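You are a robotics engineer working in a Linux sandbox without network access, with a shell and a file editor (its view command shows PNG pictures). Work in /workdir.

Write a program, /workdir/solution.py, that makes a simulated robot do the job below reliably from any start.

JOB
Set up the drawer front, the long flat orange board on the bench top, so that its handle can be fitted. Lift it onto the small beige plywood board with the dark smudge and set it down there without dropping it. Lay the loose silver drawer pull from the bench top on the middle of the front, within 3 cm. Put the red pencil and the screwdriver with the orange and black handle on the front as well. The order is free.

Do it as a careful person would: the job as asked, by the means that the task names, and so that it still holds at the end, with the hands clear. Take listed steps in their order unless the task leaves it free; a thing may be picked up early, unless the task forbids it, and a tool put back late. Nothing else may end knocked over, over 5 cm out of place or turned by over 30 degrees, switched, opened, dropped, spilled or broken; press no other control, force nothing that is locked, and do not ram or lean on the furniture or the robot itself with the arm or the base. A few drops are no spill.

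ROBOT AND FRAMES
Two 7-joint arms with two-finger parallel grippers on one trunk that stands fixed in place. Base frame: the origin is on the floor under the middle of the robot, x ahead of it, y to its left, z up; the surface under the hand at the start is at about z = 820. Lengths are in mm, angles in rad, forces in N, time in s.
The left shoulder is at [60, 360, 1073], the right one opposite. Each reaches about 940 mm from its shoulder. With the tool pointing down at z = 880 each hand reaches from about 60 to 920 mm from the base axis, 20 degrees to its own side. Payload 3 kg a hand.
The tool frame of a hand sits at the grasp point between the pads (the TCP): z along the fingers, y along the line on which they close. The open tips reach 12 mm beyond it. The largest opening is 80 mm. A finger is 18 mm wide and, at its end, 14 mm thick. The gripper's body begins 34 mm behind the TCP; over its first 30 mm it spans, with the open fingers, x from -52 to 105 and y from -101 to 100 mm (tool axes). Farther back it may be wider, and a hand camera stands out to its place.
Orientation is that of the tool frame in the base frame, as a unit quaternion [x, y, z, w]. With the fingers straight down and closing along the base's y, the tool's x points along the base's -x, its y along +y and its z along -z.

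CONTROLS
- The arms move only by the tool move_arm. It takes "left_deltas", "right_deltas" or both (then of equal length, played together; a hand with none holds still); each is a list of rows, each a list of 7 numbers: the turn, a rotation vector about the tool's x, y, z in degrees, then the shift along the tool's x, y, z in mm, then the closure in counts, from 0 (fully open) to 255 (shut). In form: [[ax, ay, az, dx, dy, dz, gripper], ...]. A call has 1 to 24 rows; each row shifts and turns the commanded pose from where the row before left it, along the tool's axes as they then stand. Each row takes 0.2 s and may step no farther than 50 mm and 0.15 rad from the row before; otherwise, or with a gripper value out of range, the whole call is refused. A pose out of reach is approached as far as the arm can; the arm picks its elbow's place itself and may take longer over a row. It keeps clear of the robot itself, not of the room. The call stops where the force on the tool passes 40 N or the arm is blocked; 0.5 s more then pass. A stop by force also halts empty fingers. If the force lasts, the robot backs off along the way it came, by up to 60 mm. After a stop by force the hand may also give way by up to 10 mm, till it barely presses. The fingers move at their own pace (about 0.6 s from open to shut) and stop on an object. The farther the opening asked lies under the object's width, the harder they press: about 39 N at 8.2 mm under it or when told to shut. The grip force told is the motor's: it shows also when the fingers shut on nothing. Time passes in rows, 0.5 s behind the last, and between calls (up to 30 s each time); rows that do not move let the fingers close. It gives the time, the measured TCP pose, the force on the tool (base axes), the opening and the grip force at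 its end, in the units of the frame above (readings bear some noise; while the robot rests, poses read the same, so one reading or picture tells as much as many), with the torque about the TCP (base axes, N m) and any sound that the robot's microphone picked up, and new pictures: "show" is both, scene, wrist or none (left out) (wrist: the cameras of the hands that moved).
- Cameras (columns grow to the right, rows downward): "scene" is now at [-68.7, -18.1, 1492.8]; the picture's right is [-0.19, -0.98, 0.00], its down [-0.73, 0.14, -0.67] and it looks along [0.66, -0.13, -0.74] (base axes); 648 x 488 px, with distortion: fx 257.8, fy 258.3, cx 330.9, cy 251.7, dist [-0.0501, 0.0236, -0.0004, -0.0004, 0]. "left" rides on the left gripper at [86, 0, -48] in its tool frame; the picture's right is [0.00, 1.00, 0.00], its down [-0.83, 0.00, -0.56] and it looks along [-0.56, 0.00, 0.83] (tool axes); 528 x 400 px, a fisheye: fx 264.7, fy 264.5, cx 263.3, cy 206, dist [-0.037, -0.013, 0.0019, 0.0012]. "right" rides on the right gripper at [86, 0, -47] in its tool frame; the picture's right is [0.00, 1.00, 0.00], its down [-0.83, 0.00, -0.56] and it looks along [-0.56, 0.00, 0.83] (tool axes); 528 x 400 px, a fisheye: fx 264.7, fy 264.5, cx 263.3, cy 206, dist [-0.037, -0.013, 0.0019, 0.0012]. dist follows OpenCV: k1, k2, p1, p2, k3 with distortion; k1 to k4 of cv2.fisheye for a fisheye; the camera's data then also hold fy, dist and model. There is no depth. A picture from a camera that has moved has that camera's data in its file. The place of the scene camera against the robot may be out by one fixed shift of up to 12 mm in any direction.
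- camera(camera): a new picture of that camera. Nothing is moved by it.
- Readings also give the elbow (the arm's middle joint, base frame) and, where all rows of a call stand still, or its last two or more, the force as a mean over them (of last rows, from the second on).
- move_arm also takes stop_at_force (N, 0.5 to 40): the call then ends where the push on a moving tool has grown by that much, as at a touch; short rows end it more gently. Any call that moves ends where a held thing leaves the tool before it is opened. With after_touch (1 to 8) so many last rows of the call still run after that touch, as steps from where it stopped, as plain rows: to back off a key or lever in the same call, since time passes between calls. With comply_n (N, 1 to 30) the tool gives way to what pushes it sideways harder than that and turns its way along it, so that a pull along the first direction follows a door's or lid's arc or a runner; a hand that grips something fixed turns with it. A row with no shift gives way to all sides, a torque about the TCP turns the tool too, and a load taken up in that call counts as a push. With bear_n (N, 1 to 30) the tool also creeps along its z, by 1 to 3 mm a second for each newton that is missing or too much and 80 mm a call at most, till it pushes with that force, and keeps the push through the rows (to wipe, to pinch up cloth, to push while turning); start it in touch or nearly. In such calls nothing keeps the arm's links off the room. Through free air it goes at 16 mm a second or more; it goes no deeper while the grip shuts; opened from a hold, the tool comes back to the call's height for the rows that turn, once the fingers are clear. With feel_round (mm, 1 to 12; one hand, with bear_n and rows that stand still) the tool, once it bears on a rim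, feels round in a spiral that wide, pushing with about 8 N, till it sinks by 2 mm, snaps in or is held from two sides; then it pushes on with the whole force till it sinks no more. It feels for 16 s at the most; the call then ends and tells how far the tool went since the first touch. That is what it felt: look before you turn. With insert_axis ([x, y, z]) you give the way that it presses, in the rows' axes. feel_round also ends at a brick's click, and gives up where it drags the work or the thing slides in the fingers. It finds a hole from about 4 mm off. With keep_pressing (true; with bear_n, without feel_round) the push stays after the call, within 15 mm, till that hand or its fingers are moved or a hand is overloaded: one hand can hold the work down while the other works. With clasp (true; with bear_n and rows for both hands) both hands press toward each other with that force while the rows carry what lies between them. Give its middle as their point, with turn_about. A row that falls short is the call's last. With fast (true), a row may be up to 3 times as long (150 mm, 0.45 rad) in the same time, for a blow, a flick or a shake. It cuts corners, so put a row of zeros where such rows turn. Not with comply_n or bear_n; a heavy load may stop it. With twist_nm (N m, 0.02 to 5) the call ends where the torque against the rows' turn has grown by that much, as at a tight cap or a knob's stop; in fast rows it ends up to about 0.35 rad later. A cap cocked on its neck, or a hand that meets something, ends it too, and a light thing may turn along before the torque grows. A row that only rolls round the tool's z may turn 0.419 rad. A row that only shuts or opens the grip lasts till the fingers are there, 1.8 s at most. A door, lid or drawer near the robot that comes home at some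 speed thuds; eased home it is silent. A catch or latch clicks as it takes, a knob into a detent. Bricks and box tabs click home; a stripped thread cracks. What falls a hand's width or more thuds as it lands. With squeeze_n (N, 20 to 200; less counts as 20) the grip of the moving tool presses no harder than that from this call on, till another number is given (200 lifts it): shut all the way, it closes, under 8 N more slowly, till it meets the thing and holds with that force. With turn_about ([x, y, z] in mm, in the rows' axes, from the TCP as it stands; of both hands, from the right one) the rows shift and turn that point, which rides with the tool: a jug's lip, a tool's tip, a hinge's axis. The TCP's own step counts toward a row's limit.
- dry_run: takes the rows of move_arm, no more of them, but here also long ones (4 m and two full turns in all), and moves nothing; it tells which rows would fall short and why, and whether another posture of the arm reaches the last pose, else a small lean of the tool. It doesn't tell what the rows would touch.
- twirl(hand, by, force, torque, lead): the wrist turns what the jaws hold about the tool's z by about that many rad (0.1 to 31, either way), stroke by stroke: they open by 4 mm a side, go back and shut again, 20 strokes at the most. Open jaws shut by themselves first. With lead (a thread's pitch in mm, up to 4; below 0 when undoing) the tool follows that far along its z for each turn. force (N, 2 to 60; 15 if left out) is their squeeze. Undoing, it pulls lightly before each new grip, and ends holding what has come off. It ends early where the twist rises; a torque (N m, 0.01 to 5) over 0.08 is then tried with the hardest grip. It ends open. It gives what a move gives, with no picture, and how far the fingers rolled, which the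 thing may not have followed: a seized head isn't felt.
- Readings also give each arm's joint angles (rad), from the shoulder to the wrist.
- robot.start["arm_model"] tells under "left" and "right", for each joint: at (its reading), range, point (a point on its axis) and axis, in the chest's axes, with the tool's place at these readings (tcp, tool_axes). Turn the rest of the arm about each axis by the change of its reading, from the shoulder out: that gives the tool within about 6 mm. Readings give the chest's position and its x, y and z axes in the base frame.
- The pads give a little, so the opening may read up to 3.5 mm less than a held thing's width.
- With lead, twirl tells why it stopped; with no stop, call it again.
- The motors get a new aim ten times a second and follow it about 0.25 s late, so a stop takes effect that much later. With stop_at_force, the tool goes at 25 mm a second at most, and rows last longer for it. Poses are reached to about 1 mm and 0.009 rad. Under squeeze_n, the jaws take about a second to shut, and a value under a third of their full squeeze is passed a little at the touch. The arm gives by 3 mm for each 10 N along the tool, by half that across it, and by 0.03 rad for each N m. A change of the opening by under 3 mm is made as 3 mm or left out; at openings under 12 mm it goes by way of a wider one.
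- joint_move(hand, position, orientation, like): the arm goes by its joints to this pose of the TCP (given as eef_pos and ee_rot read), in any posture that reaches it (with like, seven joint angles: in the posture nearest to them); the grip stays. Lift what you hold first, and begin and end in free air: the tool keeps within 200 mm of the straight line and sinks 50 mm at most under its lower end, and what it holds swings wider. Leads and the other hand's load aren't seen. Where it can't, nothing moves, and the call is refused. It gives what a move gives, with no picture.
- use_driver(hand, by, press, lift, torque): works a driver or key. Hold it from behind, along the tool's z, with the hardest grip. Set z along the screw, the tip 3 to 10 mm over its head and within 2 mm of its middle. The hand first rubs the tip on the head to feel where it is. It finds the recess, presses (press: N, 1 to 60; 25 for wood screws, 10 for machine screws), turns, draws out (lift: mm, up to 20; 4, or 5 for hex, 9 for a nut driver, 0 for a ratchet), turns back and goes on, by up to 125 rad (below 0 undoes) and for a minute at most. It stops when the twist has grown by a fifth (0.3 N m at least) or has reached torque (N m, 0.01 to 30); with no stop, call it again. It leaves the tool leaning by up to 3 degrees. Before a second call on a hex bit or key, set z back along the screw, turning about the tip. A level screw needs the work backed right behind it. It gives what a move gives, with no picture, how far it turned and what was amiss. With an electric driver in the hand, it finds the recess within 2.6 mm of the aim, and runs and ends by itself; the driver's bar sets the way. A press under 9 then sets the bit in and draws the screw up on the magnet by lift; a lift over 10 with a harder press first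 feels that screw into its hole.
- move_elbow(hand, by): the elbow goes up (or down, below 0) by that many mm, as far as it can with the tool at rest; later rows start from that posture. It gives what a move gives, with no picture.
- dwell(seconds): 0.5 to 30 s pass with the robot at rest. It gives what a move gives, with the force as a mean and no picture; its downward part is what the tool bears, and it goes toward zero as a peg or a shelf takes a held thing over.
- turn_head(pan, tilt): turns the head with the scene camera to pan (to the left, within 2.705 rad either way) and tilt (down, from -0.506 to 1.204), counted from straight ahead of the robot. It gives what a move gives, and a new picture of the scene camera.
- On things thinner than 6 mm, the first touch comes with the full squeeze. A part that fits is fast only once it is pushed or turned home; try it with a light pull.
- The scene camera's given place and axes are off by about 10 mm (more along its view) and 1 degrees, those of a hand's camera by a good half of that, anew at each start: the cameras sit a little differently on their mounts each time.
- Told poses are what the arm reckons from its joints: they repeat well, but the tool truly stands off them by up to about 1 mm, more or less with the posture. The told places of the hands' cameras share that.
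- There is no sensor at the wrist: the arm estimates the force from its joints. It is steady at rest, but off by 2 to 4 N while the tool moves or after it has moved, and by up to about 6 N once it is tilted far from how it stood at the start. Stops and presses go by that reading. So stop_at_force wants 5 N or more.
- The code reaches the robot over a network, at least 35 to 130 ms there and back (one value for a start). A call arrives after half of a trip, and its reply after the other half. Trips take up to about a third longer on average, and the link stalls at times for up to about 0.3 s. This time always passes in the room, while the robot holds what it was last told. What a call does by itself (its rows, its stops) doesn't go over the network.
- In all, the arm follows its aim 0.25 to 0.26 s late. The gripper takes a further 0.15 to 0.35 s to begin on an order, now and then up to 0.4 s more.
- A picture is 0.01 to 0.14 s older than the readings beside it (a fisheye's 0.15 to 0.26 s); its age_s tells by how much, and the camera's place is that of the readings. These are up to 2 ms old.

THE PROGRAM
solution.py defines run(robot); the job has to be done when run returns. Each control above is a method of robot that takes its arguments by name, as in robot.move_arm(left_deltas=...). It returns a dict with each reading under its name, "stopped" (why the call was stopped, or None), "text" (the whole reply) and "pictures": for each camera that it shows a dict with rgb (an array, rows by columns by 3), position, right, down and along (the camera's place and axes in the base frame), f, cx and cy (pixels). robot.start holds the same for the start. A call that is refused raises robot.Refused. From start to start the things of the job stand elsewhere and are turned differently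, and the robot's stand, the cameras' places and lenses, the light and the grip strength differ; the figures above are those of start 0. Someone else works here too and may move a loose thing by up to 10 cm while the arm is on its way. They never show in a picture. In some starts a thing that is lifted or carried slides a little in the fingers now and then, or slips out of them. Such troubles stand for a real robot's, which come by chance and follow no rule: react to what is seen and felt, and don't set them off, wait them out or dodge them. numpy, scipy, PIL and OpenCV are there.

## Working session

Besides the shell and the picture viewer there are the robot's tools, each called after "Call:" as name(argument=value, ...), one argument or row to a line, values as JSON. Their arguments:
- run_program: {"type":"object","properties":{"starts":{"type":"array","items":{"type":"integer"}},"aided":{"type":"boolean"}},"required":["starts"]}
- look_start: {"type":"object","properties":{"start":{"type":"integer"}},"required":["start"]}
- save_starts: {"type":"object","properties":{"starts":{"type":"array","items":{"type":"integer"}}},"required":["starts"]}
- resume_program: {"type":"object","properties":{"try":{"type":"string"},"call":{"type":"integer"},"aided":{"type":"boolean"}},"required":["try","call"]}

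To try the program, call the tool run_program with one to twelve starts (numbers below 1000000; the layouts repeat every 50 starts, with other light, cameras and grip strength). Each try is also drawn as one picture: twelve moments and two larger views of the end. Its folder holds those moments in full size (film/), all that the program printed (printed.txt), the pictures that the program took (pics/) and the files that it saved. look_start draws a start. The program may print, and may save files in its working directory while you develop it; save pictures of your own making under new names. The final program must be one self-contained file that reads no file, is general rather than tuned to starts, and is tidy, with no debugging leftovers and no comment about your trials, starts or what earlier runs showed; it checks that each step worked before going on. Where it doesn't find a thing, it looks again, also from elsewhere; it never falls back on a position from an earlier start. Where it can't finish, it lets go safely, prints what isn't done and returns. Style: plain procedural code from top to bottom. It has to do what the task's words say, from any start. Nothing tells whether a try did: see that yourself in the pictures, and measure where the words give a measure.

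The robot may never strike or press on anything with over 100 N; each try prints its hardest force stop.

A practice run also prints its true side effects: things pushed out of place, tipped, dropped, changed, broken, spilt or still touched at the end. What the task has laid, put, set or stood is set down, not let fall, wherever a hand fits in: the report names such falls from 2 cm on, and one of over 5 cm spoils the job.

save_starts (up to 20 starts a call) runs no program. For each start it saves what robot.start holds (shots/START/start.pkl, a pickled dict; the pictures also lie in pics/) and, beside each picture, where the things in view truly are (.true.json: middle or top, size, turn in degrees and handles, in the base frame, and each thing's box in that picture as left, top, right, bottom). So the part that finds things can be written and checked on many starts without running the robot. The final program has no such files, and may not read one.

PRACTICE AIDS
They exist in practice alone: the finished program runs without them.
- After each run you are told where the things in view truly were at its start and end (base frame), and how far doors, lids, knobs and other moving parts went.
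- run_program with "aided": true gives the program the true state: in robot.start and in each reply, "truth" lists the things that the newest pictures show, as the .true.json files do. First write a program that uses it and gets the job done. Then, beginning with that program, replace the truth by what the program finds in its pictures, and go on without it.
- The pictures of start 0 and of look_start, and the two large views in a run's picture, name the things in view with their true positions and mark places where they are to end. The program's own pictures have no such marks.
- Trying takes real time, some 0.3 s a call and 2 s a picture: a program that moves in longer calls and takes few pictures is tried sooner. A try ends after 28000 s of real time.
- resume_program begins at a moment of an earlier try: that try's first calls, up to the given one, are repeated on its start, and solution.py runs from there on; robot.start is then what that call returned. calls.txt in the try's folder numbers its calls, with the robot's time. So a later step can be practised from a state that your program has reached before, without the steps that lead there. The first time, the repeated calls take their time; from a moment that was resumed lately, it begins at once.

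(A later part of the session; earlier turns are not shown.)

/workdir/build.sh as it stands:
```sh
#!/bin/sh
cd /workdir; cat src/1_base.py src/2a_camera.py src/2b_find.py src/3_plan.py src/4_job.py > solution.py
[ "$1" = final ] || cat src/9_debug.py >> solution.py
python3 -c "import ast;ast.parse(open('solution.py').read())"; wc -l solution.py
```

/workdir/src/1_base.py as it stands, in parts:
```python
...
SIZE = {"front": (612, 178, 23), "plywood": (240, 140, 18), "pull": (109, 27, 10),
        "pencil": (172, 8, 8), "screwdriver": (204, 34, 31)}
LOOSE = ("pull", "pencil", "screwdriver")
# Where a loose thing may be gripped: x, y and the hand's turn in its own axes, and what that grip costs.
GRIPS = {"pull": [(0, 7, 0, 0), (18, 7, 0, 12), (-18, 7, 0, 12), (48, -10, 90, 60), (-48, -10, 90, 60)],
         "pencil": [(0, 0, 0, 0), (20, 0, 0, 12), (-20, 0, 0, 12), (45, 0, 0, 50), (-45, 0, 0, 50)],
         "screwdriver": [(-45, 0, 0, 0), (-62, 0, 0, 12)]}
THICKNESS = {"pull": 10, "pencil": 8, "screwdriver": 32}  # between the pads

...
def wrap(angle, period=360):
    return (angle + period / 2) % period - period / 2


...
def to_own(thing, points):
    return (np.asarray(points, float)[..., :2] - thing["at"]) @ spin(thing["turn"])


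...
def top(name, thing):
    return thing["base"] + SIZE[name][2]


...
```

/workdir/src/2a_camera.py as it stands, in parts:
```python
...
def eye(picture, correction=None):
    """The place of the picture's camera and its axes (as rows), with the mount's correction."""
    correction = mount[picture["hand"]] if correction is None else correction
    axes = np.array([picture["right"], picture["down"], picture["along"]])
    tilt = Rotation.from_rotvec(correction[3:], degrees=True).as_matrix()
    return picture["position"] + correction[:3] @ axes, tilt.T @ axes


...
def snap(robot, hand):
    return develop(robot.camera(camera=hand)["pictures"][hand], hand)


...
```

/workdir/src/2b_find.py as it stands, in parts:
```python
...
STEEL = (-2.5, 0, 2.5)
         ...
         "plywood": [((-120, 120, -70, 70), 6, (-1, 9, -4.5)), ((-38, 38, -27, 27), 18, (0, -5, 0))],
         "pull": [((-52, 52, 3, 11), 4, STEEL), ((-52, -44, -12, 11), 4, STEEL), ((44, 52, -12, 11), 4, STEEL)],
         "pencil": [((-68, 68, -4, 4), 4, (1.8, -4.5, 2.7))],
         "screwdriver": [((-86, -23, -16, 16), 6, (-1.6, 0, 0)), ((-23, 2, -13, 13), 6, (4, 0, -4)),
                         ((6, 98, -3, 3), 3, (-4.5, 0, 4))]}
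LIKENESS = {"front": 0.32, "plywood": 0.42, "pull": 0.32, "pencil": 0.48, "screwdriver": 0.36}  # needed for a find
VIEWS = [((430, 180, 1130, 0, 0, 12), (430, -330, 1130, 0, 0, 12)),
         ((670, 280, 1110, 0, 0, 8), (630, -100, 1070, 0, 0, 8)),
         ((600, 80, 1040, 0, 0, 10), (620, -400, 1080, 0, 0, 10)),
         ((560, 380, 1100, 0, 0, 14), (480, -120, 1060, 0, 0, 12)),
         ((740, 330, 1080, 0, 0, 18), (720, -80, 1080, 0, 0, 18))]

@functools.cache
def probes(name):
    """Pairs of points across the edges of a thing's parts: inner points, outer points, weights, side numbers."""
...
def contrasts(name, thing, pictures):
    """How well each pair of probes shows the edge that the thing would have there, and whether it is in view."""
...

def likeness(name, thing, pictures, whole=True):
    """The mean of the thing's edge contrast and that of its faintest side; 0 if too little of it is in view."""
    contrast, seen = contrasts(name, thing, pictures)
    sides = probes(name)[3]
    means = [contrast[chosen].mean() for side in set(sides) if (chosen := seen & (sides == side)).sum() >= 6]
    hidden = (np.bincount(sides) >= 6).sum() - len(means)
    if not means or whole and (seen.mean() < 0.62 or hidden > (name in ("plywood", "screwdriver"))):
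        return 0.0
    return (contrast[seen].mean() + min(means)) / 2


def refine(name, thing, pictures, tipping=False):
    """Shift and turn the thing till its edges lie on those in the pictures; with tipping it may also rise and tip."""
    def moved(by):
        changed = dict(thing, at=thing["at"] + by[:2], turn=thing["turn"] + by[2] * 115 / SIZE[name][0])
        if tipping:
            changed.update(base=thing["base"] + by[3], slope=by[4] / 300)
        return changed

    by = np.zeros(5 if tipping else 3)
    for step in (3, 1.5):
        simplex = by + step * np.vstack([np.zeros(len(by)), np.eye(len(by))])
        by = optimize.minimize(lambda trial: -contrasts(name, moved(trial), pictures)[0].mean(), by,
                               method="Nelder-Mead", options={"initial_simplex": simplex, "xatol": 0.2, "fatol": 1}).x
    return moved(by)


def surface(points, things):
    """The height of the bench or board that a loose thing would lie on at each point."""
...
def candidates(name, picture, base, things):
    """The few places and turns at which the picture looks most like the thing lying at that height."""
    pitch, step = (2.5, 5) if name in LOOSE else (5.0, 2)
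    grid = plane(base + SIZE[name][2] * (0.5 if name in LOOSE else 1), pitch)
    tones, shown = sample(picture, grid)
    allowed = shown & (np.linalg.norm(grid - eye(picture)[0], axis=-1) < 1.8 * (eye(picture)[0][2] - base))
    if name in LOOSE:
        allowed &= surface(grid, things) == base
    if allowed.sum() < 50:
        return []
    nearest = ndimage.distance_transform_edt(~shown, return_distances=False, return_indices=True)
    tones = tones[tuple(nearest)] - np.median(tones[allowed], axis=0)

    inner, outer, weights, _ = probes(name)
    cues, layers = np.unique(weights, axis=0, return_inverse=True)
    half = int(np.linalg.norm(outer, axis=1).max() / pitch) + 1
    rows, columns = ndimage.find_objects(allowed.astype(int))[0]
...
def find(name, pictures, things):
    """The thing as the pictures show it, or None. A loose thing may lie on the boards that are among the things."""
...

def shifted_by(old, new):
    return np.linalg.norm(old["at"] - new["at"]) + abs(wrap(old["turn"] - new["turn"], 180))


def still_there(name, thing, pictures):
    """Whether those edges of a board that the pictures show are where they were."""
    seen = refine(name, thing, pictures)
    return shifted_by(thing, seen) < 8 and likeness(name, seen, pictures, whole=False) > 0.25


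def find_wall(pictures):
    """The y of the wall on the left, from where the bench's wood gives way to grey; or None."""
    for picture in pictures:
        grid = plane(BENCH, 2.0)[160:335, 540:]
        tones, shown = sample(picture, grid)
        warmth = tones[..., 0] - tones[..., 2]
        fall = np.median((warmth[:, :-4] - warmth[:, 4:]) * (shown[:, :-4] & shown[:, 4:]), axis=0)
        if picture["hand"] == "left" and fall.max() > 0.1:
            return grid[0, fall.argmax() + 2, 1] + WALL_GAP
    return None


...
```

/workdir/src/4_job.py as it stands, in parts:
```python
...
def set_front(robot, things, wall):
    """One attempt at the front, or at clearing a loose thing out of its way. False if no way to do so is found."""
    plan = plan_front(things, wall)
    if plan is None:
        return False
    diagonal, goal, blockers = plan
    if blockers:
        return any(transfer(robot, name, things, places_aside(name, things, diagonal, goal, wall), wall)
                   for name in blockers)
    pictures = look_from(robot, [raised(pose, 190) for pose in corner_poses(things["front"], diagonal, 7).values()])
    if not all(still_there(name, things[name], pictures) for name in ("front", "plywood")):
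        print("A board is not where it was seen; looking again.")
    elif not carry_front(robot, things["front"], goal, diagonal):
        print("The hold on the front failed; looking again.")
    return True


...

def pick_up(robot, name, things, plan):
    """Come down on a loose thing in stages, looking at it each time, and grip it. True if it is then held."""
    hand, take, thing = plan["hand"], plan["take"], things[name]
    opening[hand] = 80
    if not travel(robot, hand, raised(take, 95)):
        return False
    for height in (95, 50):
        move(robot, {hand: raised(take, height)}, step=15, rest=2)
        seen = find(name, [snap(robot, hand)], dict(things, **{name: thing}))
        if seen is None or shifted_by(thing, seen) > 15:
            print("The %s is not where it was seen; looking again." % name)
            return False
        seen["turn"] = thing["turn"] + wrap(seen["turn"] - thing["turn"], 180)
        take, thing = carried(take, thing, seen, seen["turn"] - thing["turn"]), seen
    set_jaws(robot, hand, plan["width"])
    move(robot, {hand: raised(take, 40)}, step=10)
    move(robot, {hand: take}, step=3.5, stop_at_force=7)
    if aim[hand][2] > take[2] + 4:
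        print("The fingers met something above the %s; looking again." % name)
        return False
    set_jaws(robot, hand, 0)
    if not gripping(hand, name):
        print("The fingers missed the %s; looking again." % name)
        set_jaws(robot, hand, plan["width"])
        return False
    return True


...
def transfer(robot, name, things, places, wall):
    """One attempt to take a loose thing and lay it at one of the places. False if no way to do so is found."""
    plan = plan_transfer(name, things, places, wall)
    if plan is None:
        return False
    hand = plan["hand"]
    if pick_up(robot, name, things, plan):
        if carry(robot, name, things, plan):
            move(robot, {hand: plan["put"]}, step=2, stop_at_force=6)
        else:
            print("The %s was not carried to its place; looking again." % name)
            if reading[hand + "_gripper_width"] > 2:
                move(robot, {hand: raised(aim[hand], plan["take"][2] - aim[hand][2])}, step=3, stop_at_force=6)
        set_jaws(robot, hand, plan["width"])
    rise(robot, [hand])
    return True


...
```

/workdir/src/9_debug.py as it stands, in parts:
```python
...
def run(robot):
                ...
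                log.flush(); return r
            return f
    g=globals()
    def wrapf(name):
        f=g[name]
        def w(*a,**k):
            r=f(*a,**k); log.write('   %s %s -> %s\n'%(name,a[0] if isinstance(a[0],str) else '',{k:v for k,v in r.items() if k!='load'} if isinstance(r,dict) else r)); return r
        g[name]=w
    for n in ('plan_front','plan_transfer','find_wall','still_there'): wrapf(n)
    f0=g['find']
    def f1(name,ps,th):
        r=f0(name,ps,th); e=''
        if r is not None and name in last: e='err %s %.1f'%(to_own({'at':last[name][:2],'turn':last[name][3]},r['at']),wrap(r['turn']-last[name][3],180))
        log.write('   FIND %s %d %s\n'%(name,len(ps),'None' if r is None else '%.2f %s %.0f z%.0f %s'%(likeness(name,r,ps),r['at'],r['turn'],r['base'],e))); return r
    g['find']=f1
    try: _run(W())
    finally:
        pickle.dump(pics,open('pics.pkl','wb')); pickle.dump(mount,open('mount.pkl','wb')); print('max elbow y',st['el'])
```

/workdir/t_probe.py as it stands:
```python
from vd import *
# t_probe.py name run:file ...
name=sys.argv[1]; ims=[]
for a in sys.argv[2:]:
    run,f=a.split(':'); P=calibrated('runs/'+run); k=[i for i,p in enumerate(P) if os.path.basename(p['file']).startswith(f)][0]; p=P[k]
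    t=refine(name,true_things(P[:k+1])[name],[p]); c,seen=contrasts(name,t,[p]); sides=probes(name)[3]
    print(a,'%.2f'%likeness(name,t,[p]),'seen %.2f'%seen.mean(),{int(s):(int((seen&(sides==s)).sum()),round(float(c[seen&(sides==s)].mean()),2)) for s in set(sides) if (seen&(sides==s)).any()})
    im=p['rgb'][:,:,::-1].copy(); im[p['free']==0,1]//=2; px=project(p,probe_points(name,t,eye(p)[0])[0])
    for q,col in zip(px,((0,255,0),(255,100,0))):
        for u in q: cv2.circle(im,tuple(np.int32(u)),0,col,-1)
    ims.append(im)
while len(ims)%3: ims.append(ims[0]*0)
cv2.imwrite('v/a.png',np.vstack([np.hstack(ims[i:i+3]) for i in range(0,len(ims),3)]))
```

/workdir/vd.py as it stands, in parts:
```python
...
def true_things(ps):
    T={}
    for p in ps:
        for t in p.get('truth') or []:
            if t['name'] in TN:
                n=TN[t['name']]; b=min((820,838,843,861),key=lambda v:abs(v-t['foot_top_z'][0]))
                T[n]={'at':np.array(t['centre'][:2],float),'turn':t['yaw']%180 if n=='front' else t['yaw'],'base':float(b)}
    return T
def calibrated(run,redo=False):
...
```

View /workdir/v/a.png

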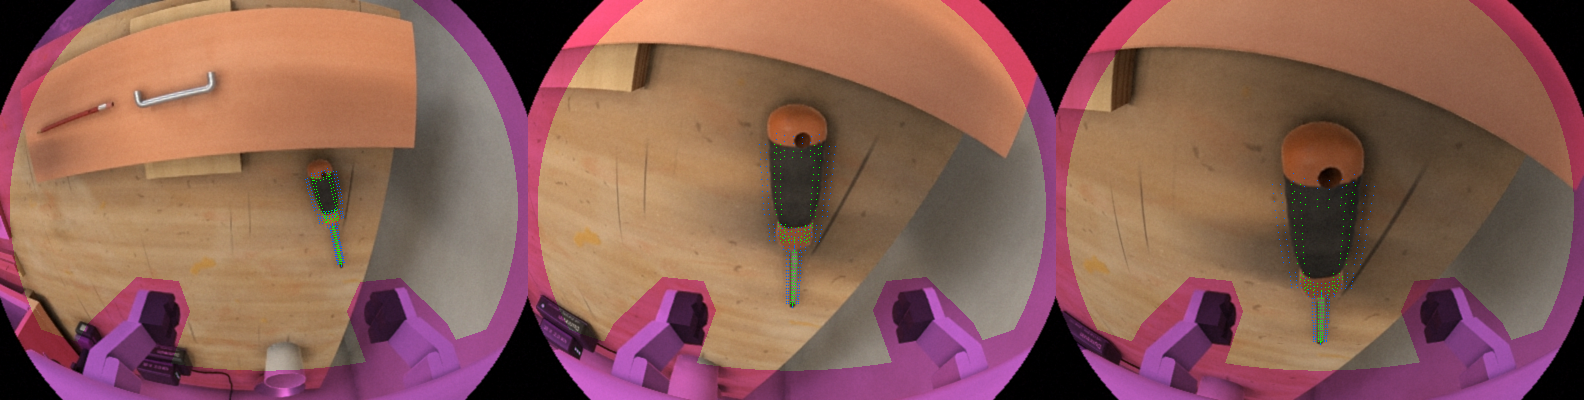

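```bash
cd /workdir && python3 - <<'E'
s=open('src/2b_find.py').read()
s=s.replace("((-86, -23, -16, 16), 6, (-1.6, 0, 0)), ((-23, 2, -13, 13)","((-86, -26, -16, 16), 6, (-1.6, 0, 0)), ((-26, 2, -13, 13)")
a=s.index('def likeness'); b=s.index('def refine')
s=s[:a]+'''def likeness(name, thing, pictures, whole=True):
    """The mean of the thing's edge contrast and that of its faintest side; with whole, most of it must be in view."""
    contrast, seen = contrasts(name, thing, pictures)
    sides = probes(name)[3]
    telling = [side for side in set(sides) if (sides == side).sum() >= 6 and not (name == "screwdriver" and side % 2)]
    means = [contrast[chosen].mean() for side in telling if (chosen := seen & (sides == side)).sum() >= 6]
    if not means or whole and (seen.mean() < 0.7 or len(means) < len(telling)):
        return 0.0
    return (contrast[seen].mean() + min(means)) / 2


'''+s[b:]
a=s.index('def shifted_by'); b=s.index('def find_wall')
s=s[:a]+'''def find_again(name, thing, pictures):
    """The thing fitted to new pictures, which may show only a part of it; None if it has left its place."""
    seen = refine(name, thing, pictures)
    shift = np.linalg.norm(seen["at"] - thing["at"]) + abs(seen["turn"] - thing["turn"])
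    return seen if shift < 12 and likeness(name, seen, pictures, whole=False) > 0.25 else None


'''+s[b:]
open('src/2b_find.py','w').write(s)
s=open('src/4_job.py').read()
s=s.replace('''        seen = find(name, [snap(robot, hand)], dict(things, **{name: thing}))
        if seen is None or shifted_by(thing, seen) > 15:
''','''        seen = find_again(name, thing, [snap(robot, hand)])
        if seen is None:
''').replace('''        seen["turn"] = thing["turn"] + wrap(seen["turn"] - thing["turn"], 180)
''','').replace("still_there(","find_again(")
s=s.replace('def pick_up(robot, name, things, plan):','def pick_up(robot, name, thing, plan):').replace('hand, take, thing = plan["hand"], plan["take"], things[name]','hand, take = plan["hand"], plan["take"]').replace('if pick_up(robot, name, things, plan)','if pick_up(robot, name, things[name], plan)')
open('src/4_job.py','w').write(s)
s=open('src/9_debug.py').read()
s=s.replace(",'still_there'","").replace("    g['find']=f1","""    g['find']=f1
    f2=g['find_again']
    def f3(name,th,ps):
        r=f2(name,th,ps); q=refine(name,th,ps); e=''
        if name in last: e='err %s %.1f'%(to_own({'at':last[name][:2],'turn':last[name][3]},q['at']),wrap(q['turn']-last[name][3],180))
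        log.write('   AGAIN %s %s %.2f shift %.1f %.1f %s\\n'%(name,'None' if r is None else 'ok',likeness(name,q,ps,False),np.linalg.norm(q['at']-th['at']),q['turn']-th['turn'],e)); return r
    g['find_again']=f3""")
open('src/9_debug.py','w').write(s)
E
cat > t_false.py <<'E'
from vd import *
# best true and best false likeness in each survey
for run in sys.argv[1:]:
    P=calibrated(run); G=[]; K={}
    for p in P:
        K={**K,**true_things([p])}; p['K']=K
        if 'survey' not in p['who']: continue
        if p['hand']=='left' and abs(p['aim']['left'][0]-VIEWS[0][0][0])<9: G.append([])
        G[-1].append(p)
    for g in G[:4]+G[4:][-1:]:
        K=g[-1]['K']; out=[]
        for n in SIZE:
            levels=[820.]+([838.] if n=='front' else [838.,top('front',K['front'])] if n in LOOSE else [])
            rough=[t for p in g for b in levels for t in candidates(n,p,b,K)]
            rough=sorted(rough,key=lambda t:-contrasts(n,t,g)[0].mean())[:25]
            R=[refine(n,t,g,n=='front') for t in rough]
            ok=[np.linalg.norm(t['at']-K[n]['at'])<25 and abs(wrap(t['turn']-K[n]['turn'],360 if n in('pull','screwdriver') else 180))<12 for t in R]
            L=np.array([likeness(n,t,g) for t in R]); ok=np.array(ok); i=np.argmax(L*~ok)
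            out.append('%s %.2f rank%s F%.2f@%d,%d'%(n[:3],(L*ok).max(),np.flatnonzero(ok&(L>.9*(L*ok).max()))[:1],L[i],*R[i]['at']))
        print(run[5:],len(g),' | '.join(out),flush=True)
E
export OMP_NUM_THREADS=1 OPENBLAS_NUM_THREADS=1
python3 t_probe.py screwdriver 014_start5:149 014_start5:155 014_start5:157
python3 t_false.py runs/014_start{0,2} > v/o1.txt & python3 t_false.py runs/014_start{5,8} > v/o2.txt; wait; cat v/o1.txt v/o2.txt
```

```text
014_start5:149 0.58 seen 1.00 {0: (24, 0.74), 1: (12, 0.79), 2: (24, 0.59), 3: (12, 0.77), 4: (10, 0.75), 5: (10, 0.86), 6: (10, 0.77), 7: (10, 0.83), 8: (36, 0.51), 9: (2, -0.27), 10: (36, 0.56), 11: (2, 0.86)}
014_start5:155 0.68 seen 1.00 {0: (24, 0.81), 1: (12, 0.54), 2: (24, 0.67), 3: (12, 0.78), 4: (10, 0.66), 5: (10, 0.72), 6: (10, 0.62), 7: (10, 0.74), 8: (36, 0.81), 9: (2, 0.3), 10: (36, 0.81), 11: (2, 0.95)}
014_start5:157 0.53 seen 1.00 {0: (24, 0.79), 1: (12, 0.1), 2: (24, 0.72), 3: (12, 0.48), 4: (10, 0.43), 5: (10, 0.49), 6: (10, 0.58), 7: (10, 0.3), 8: (36, 0.79), 9: (2, 0.07), 10: (36, 0.82), 11: (2, 0.77)}
014_start0 4 fro 0.00 rank[] F0.19@766,365 | ply 0.69 rank[0] F0.20@795,-458 | pul 0.47 rank[0] F0.14@442,-747 | pen 0.64 rank[0] F0.13@754,-42 | scr 0.50 rank[0] F0.19@776,279
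014_start0 4 fro 0.73 rank[0] F0.26@559,149 | ply 0.00 rank[] F0.21@796,-458 | pul 0.47 rank[0] F0.13@439,-736 | pen 0.64 rank[0] F0.15@754,-39 | scr 0.50 rank[0] F0.19@422,-766
014_start0 4 fro 0.74 rank[0] F0.26@558,147 | ply 0.00 rank[] F0.20@703,-517 | pul 0.57 rank[0] F0.14@442,-742 | pen 0.62 rank[0] F0.13@431,-677 | scr 0.51 rank[0] F0.30@425,-731
014_start0 4 fro 0.73 rank[0] F0.26@559,147 | ply 0.00 rank[] F0.21@704,-517 | pul 0.57 rank[0] F0.17@557,131 | pen 0.72 rank[0] F0.15@430,-687 | scr 0.52 rank[0] F0.24@419,-419
014_start0 4 fro 0.73 rank[0] F0.27@558,227 | ply 0.00 rank[] F0.20@794,-518 | pul 0.56 rank[0] F0.19@553,419 | pen 0.72 rank[0] F0.11@433,-748 | scr 0.70 rank[0] F0.53@562,252
014_start2 4 fro 0.57 rank[0] F0.24@478,-293 | ply 0.69 rank[0] F0.24@487,94 | pul 0.45 rank[0] F0.14@611,56 | pen 0.67 rank[0] F0.15@604,75 | scr 0.61 rank[0] F0.24@861,407
014_start2 4 fro 0.60 rank[0] F0.25@491,181 | ply 0.00 rank[] F0.22@695,-406 | pul 0.42 rank[0] F0.17@611,49 | pen 0.66 rank[0] F0.15@604,74 | scr 0.60 rank[0] F0.24@861,406
014_start2 4 fro 0.61 rank[0] F0.26@491,181 | ply 0.10 rank[18] F0.22@603,-468 | pul 0.54 rank[0] F0.14@496,134 | pen 0.65 rank[0] F0.11@717,-458 | scr 0.60 rank[0] F0.24@861,406
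014_start2 4 fro 0.61 rank[0] F0.28@492,185 | ply 0.10 rank[16] F0.23@694,-407 | pul 0.55 rank[0] F0.14@496,132 | pen 0.68 rank[0] F0.13@718,-506 | scr 0.60 rank[0] F0.24@863,405
014_start2 4 fro 0.61 rank[0] F0.28@493,187 | ply 0.00 rank[] F0.30@694,-541 | pul 0.56 rank[0] F0.16@495,361 | pen 0.68 rank[0] F0.11@717,-471 | scr 0.74 rank[0] F0.21@551,205
014_start5 10 fro 0.65 rank[0] F0.28@519,-290 | ply 0.71 rank[0] F0.25@795,-632 | pul 0.27 rank[0] F0.13@441,-741 | pen 0.60 rank[0] F0.60@748,195 | scr 0.62 rank[0] F0.18@681,346
014_start5 6 fro 0.75 rank[0] F0.27@585,217 | ply 0.09 rank[11] F0.26@795,-594 | pul 0.35 rank[0] F0.12@442,-743 | pen 0.68 rank[0] F0.12@790,-497 | scr 0.54 rank[0] F0.19@685,346
014_start5 4 fro 0.75 rank[0] F0.28@585,218 | ply 0.08 rank[4] F0.20@703,-515 | pul 0.54 rank[0] F0.13@603,172 | pen 0.65 rank[0] F0.14@431,-685 | scr 0.55 rank[0] F0.22@420,-415
014_start5 4 fro 0.75 rank[0] F0.28@586,207 | ply 0.06 rank[4] F0.19@704,-516 | pul 0.50 rank[0] F0.13@592,112 | pen 0.59 rank[0] F0.12@424,-693 | scr 0.54 rank[0] F0.19@602,117
014_start5 4 fro 0.75 rank[0] F0.27@585,223 | ply 0.07 rank[5] F0.21@703,-515 | pul 0.54 rank[0] F0.13@592,111 | pen 0.60 rank[0] F0.20@609,-83 | scr 0.58 rank[0] F0.19@684,346
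014_start8 4 fro 0.66 rank[0] F0.26@559,-266 | ply 0.70 rank[0] F0.20@795,-456 | pul 0.43 rank[0] F0.13@707,-208 | pen 0.70 rank[0] F0.14@699,-199 | scr 0.61 rank[1] F0.22@418,-415
014_start8 4 fro 0.76 rank[0] F0.30@555,119 | ply 0.00 rank[] F0.22@703,-515 | pul 0.41 rank[0] F0.11@435,-712 | pen 0.67 rank[0] F0.13@699,-203 | scr 0.62 rank[0] F0.23@417,-415
014_start8 4 fro 0.76 rank[0] F0.30@554,120 | ply 0.00 rank[] F0.20@704,-515 | pul 0.54 rank[0] F0.15@569,157 | pen 0.66 rank[0] F0.10@423,-687 | scr 0.62 rank[1] F0.21@417,-415
014_start8 4 fro 0.75 rank[0] F0.30@555,115 | ply 0.00 rank[] F0.21@704,-515 | pul 0.54 rank[0] F0.15@569,157 | pen 0.72 rank[0] F0.12@430,-685 | scr 0.61 rank[3] F0.22@416,-414
014_start8 4 fro 0.76 rank[0] F0.30@555,117 | ply 0.09 rank[18] F0.26@795,-517 | pul 0.55 rank[0] F0.22@549,292 | pen 0.72 rank[0] F0.12@430,-687 | scr 0.71 rank[0] F0.22@417,-414
```

```bash
cd /workdir && python3 t_probe.py front 014_start0:015 014_start0:016 014_start0:019; cp v/a.png v/b.png; ls runs/014_start5/pics/*.png | sed -n 12,24p | tr '\n' ' '; python3 t_probe.py pull 014_start5:018 014_start5:019 014_start5:021 014_start5:025 014_start5:028 014_start5:027; grep "FIND pull" runs/014_start5/log.txt | head
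```

```text
runs/014_start5/pics/016_left.png runs/014_start5/pics/017_right.png runs/014_start5/pics/019_left.png runs/014_start5/pics/020_right.png runs/014_start5/pics/023_left.png runs/014_start5/pics/024_right.png runs/014_start5/pics/026_left.png runs/014_start5/pics/027_right.png runs/014_start5/pics/030_left.png runs/014_start5/pics/031_right.png runs/014_start5/pics/034_left.png runs/014_start5/pics/035_right.png runs/014_start5/pics/083_left.png    FIND pull 4 None
   FIND pull 6 None
   FIND pull 8 None
   FIND pull 10 None
   FIND pull 4 None
   FIND pull 6 0.35 [793.2  21.9] 270 z820 err [-0.9 -1.8] 0.1
   FIND pull 1 0.51 [793.1  21.6] 269 z820 err [-0.6 -1.9] -0.8
   FIND pull 1 0.48 [793.3  21.5] 269 z820 err [-0.5 -1.7] -0.8
   FIND pull 4 0.54 [590.  170.1] 278 z861 err [-0.5 -3. ] -0.4
   FIND pull 4 0.50 [589.7 170. ] 278 z861 err [-0.5 -3.3] -0.0Traceback (most recent call last):
  File "/workdir/t_probe.py", line 5, in <module>
    run,f=a.split(':'); P=calibrated('runs/'+run); k=[i for i,p in enumerate(P) if os.path.basename(p['file']).startswith(f)][0]; p=P[k]
                                                     ~~~~~~~~~~~~~~~~~~~~~~~~~~~~~~~~~~~~~~~~~~~~~~~~~~~~~~~~~~~~~~~~~~~~~~~~^^^
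IndexError: list index out of range
Traceback (most recent call last):
  File "/workdir/t_probe.py", line 5, in <module>
    run,f=a.split(':'); P=calibrated('runs/'+run); k=[i for i,p in enumerate(P) if os.path.basename(p['file']).startswith(f)][0]; p=P[k]
                                                     ~~~~~~~~~~~~~~~~~~~~~~~~~~~~~~~~~~~~~~~~~~~~~~~~~~~~~~~~~~~~~~~~~~~~~~~~^^^
IndexError: list index out of range
```

View /workdir/v/a.png

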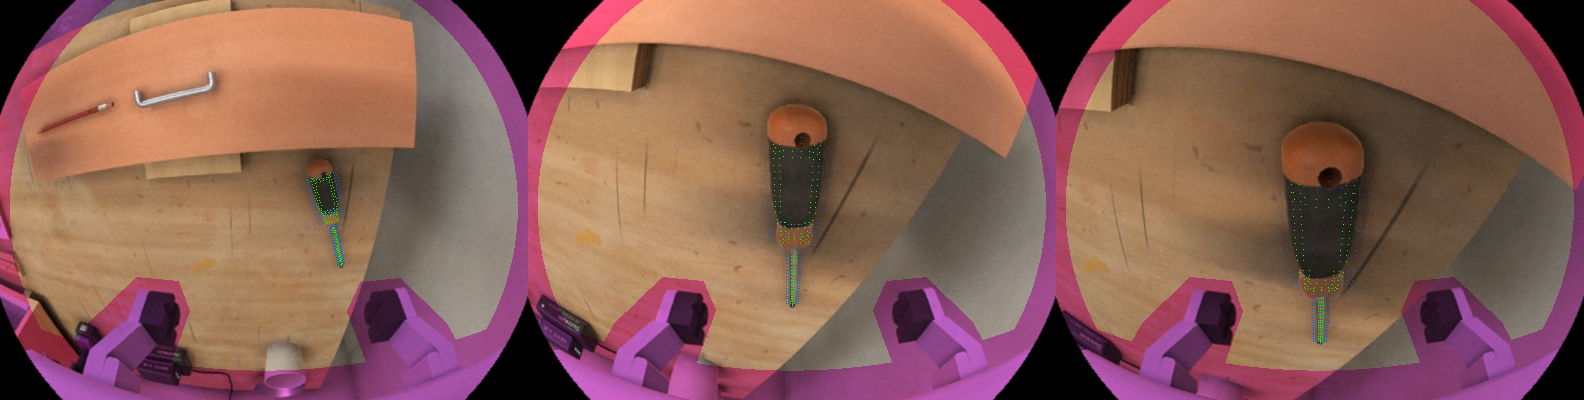

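View /workdir/v/b.png

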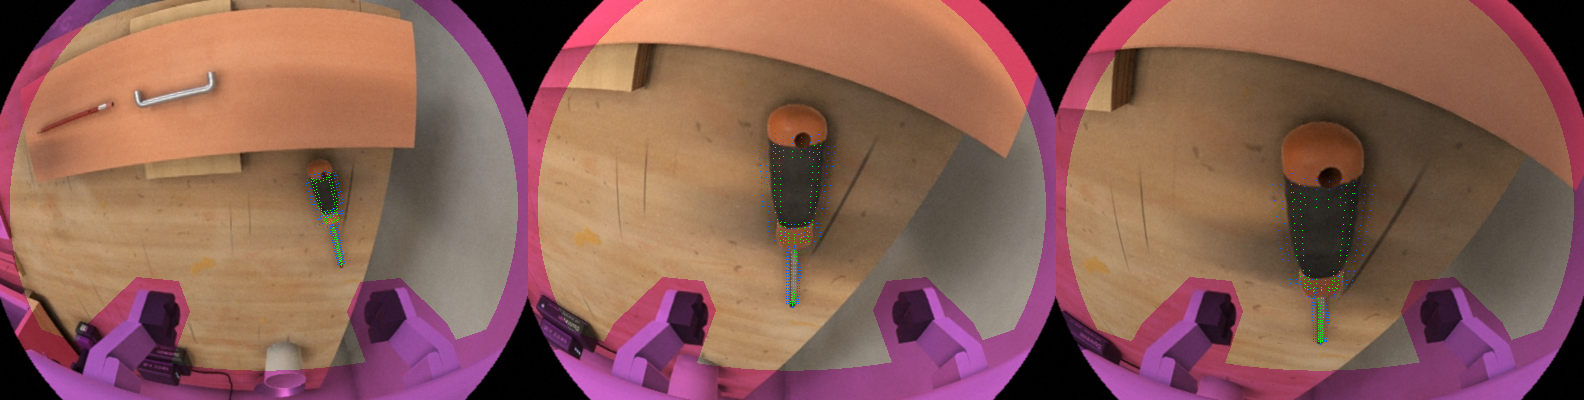

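```bash
cd /workdir && python3 t_probe.py front 014_start0:016 014_start0:017 014_start0:020; cp v/a.png v/b.png;  python3 t_probe.py pull 014_start5:019 014_start5:020 014_start5:023 014_start5:027 014_start5:030 014_start5:031
```

```text
014_start5:019 0.35 seen 1.00 {0: (40, 0.61), 1: (2, 0.45), 2: (40, 0.62), 3: (2, 0.53), 4: (2, 0.47), 5: (8, 0.22), 6: (2, 0.52), 7: (8, 0.55), 8: (2, 0.39), 9: (8, 0.41), 10: (2, 0.46), 11: (8, 0.18)}
014_start5:020 0.34 seen 1.00 {0: (40, 0.48), 1: (2, 0.34), 2: (40, 0.55), 3: (2, 0.51), 4: (2, 0.56), 5: (8, 0.21), 6: (2, 0.5), 7: (8, 0.53), 8: (2, 0.56), 9: (8, 0.48), 10: (2, 0.32), 11: (8, 0.34)}
014_start5:023 0.38 seen 1.00 {0: (40, 0.54), 1: (2, 0.46), 2: (40, 0.56), 3: (2, 0.52), 4: (2, 0.53), 5: (8, 0.26), 6: (2, 0.47), 7: (8, 0.6), 8: (2, 0.49), 9: (8, 0.53), 10: (2, 0.41), 11: (8, 0.33)}
014_start5:027 0.00 seen 0.68 {0: (30, 0.37), 1: (2, 0.36), 2: (32, 0.33), 8: (2, 0.31), 9: (8, 0.4), 10: (2, 0.3), 11: (8, 0.27)}
014_start5:030 0.37 seen 1.00 {0: (40, 0.63), 1: (2, 0.43), 2: (40, 0.67), 3: (2, 0.57), 4: (2, 0.62), 5: (8, 0.24), 6: (2, 0.62), 7: (8, 0.53), 8: (2, 0.44), 9: (8, 0.33), 10: (2, 0.52), 11: (8, 0.18)}
014_start5:031 0.42 seen 1.00 {0: (40, 0.5), 1: (2, 0.47), 2: (40, 0.62), 3: (2, 0.57), 4: (2, 0.67), 5: (8, 0.3), 6: (2, 0.56), 7: (8, 0.61), 8: (2, 0.61), 9: (8, 0.52), 10: (2, 0.46), 11: (8, 0.4)}Traceback (most recent call last):
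  File "/workdir/t_probe.py", line 5, in <module>
    run,f=a.split(':'); P=calibrated('runs/'+run); k=[i for i,p in enumerate(P) if os.path.basename(p['file']).startswith(f)][0]; p=P[k]
                                                     ~~~~~~~~~~~~~~~~~~~~~~~~~~~~~~~~~~~~~~~~~~~~~~~~~~~~~~~~~~~~~~~~~~~~~~~~^^^
IndexError: list index out of range
```

View /workdir/v/a.png

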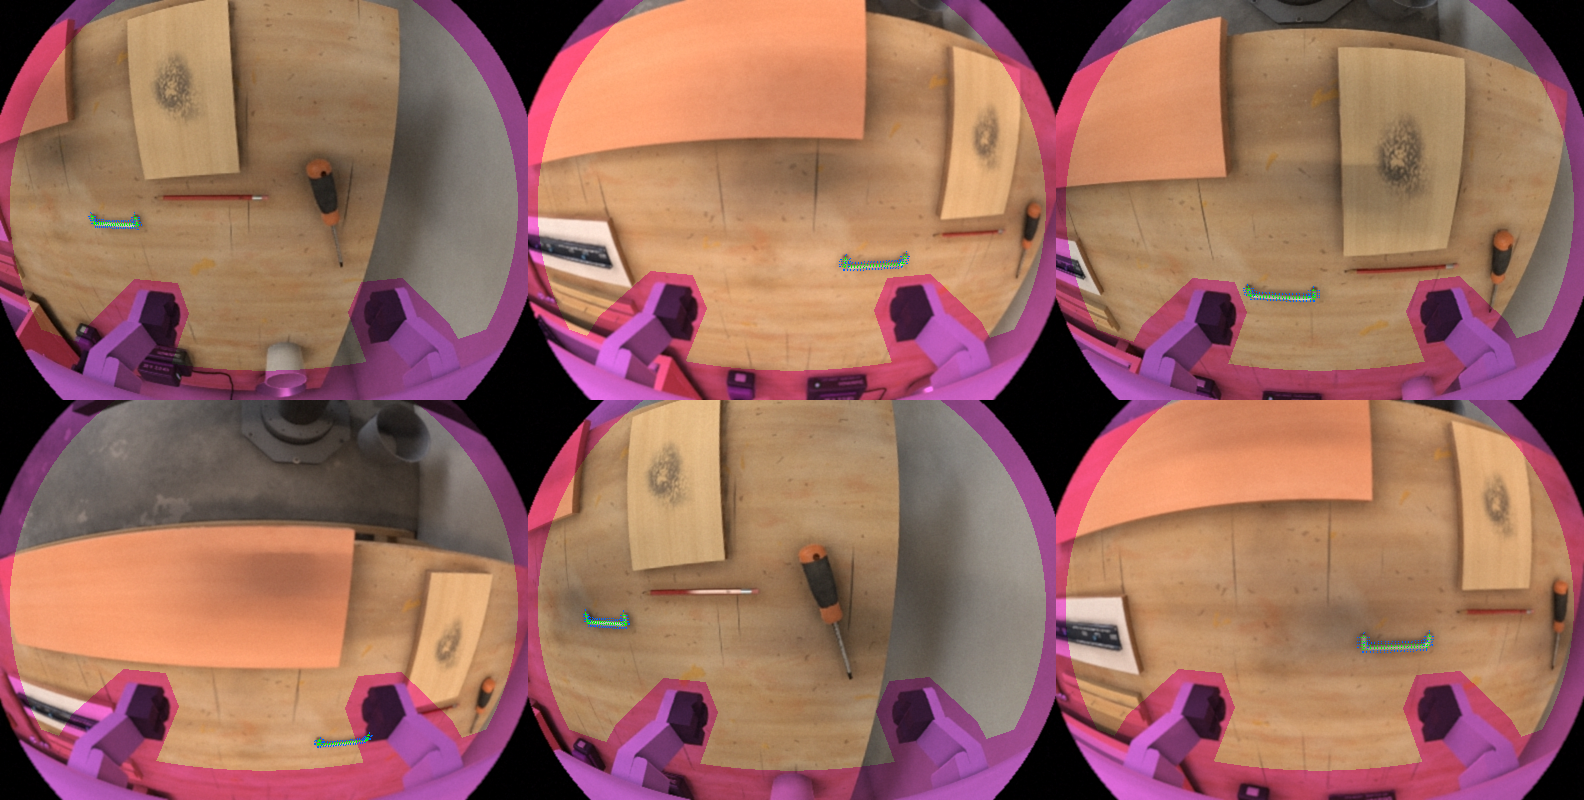

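View /workdir/v/b.png

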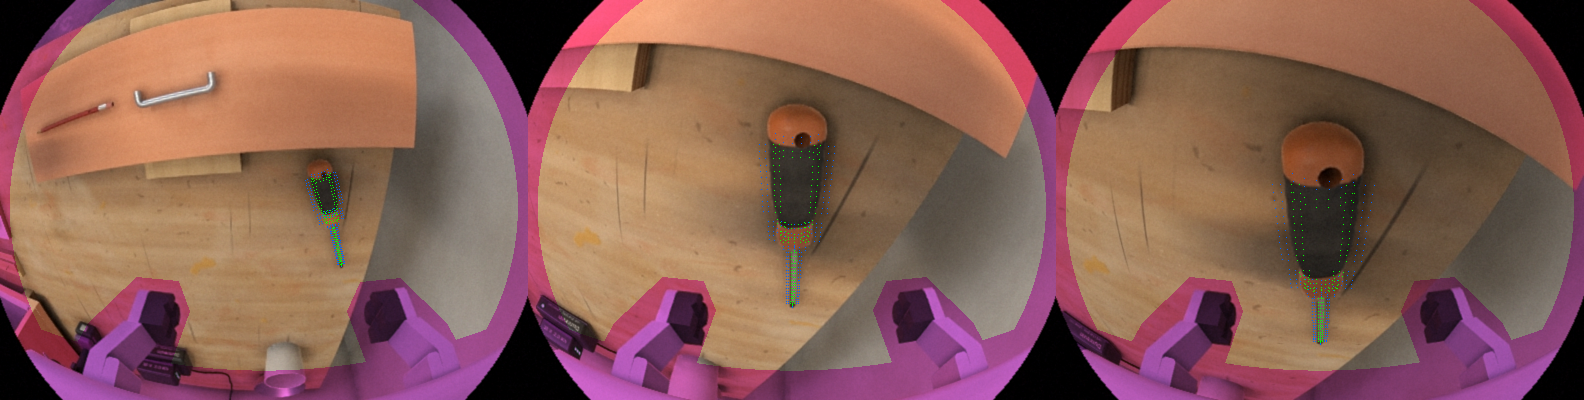

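```bash
cd /workdir && ls runs/014_start0/pics/*.png | sed -n 12,16p | tr '\n' ' '; python3 t_probe.py front $(ls runs/014_start0/pics/*.png | sed -n '12p;13p;15p' | sed 's/runs.//; s/.pics./:/')
```

```text
runs/014_start0/pics/017_left.png runs/014_start0/pics/018_right.png runs/014_start0/pics/020_left.png runs/014_start0/pics/021_right.png runs/014_start0/pics/024_left.png 014_start0:017_left.png 0.00 seen 0.18 {0: (110, 0.54)}
014_start0:018_right.png 0.00 seen 0.61 {0: (244, 0.55), 1: (70, 0.59), 3: (70, 0.59)}
014_start0:021_right.png 0.00 seen 0.48 {0: (206, 0.59), 1: (66, 0.71), 2: (31, 0.91)}
```

View /workdir/v/a.png

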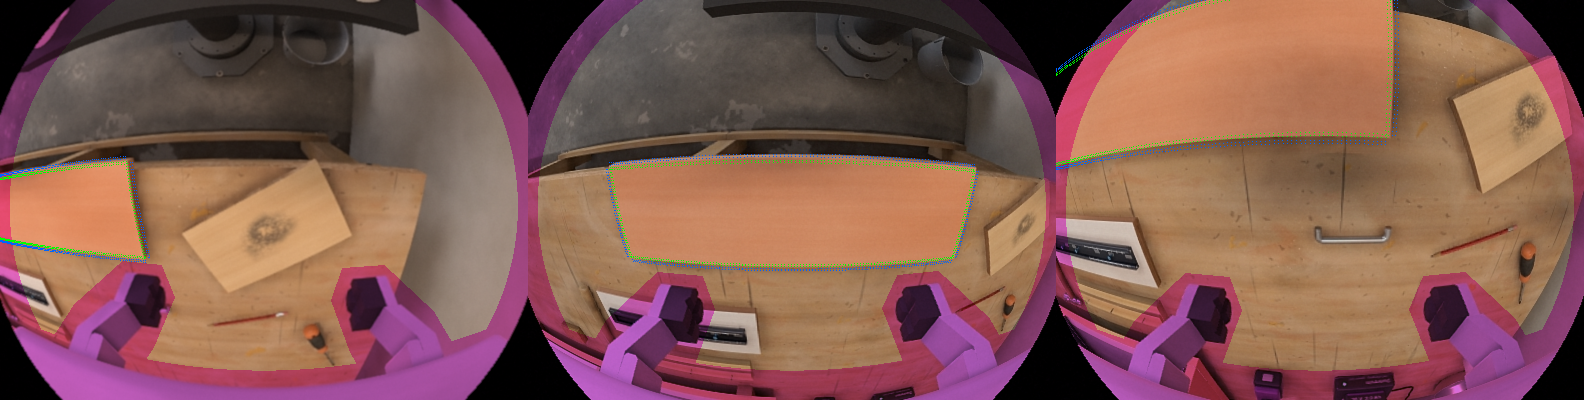

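```bash
cd /workdir && python3 - <<'E'
s=open('src/2b_find.py').read()
a=s.index('VIEWS ='); b=s.index('@functools')
s=s[:a]+'''VIEWS = [((570, 170, 1130, 0, 0, 10), (570, -330, 1130, 0, 0, 10)),
         ((730, 290, 1080, 0, 0, 8), (700, -80, 1050, 0, 0, 8)),
         ((660, 80, 1030, 0, 0, 8), (660, -380, 1060, 0, 0, 8)),
         ((520, 340, 1100, 0, 0, 14), (480, -120, 1060, 0, 0, 12)),
         ((660, 280, 1020, -40, 0, 0), (640, -160, 1020, 40, 0, 0))]


'''+s[b:]
s=s.replace("((-52, -44, -12, 11), 4, STEEL), ((44, 52, -12, 11), 4, STEEL)","((-52, -44, -13, 3), 4, STEEL), ((44, 52, -13, 3), 4, STEEL)")
s=s.replace('''{"front": 0.32, "plywood": 0.42, "pull": 0.32, "pencil": 0.48, "screwdriver": 0.36}''','''{"front": 0.36, "plywood": 0.42, "pull": 0.3, "pencil": 0.36, "screwdriver": 0.38}''')
s=s.replace('''    allowed = shown & (np.linalg.norm(grid - eye(picture)[0], axis=-1) < 1.8 * (eye(picture)[0][2] - base))
    if name in LOOSE:
        allowed &= surface(grid, things) == base
''','''    to_camera = eye(picture)[0] - grid
    allowed = shown & (np.linalg.norm(to_camera, axis=-1) < 1.9 * to_camera[..., 2])
    if name in LOOSE:
        above = grid + to_camera * 30 / to_camera[..., 2:]
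        allowed &= (surface(grid, things) == base) & (surface(above, things) <= base)
''')
open('src/2b_find.py','w').write(s)

s=open('src/2b_find.py').read()
a=s.index('def find_again'); b=s.index('def find_wall')
s=s[:a]+'''def shifted_by(old, new):
    return np.linalg.norm(new["at"] - old["at"]) + abs(wrap(new["turn"] - old["turn"], 180))


def find_again(name, thing, pictures):
    """The thing fitted to close pictures, which may show only a part of it; None if it seems to have left its place.

    Glare can hide a thing from one view, so one that was missed at this very place and has since been seen there
    again is taken to be there.
    """
    seen = refine(name, thing, pictures)
    if shifted_by(thing, seen) < 12 and likeness(name, seen, pictures, whole=False) > 0.25:
        return seen
    if name in missed and shifted_by(thing, missed[name]) < 8:
        return thing
    missed[name] = thing
    return None


'''+s[b:]
open('src/2b_find.py','w').write(s)
s=open('src/1_base.py').read()
s=s.replace("in its own axes\n\n\n# ----","in its own axes\nmissed = {}  # where a close look last failed to show each thing\n\n\n# ----")
open('src/1_base.py','w').write(s)
E
grep -n "^missed" src/1_base.py; ./build.sh
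export OMP_NUM_THREADS=1 OPENBLAS_NUM_THREADS=1
sed -i "s/abs(p\['aim'\]\['left'\]\[0\]-VIEWS\[0\]\[0\]\[0\])<9/abs(p['aim']['left'][2]-1130)<6/" t_false.py
python3 t_false.py runs/014_start5 > v/o1.txt & python3 t_false.py runs/014_start8 > v/o2.txt; wait; cat v/o1.txt v/o2.txt | cut -d'|' -f3
```

```text
42:missed = {}  # where a close look last failed to show each thing
986 solution.py
 pul 0.38 rank[0] F0.15@806,23 
 pul 0.45 rank[0] F0.17@807,22 
 pul 0.69 rank[0] F0.22@604,172 
 pul 0.66 rank[0] F0.22@603,172 
 pul 0.69 rank[0] F0.22@603,173 
 pul 0.56 rank[0] F0.20@707,-208 
 pul 0.54 rank[0] F0.18@707,-207 
 pul 0.69 rank[0] F0.25@569,156 
 pul 0.69 rank[0] F0.24@570,156 
 pul 0.70 rank[0] F0.25@569,156 
```

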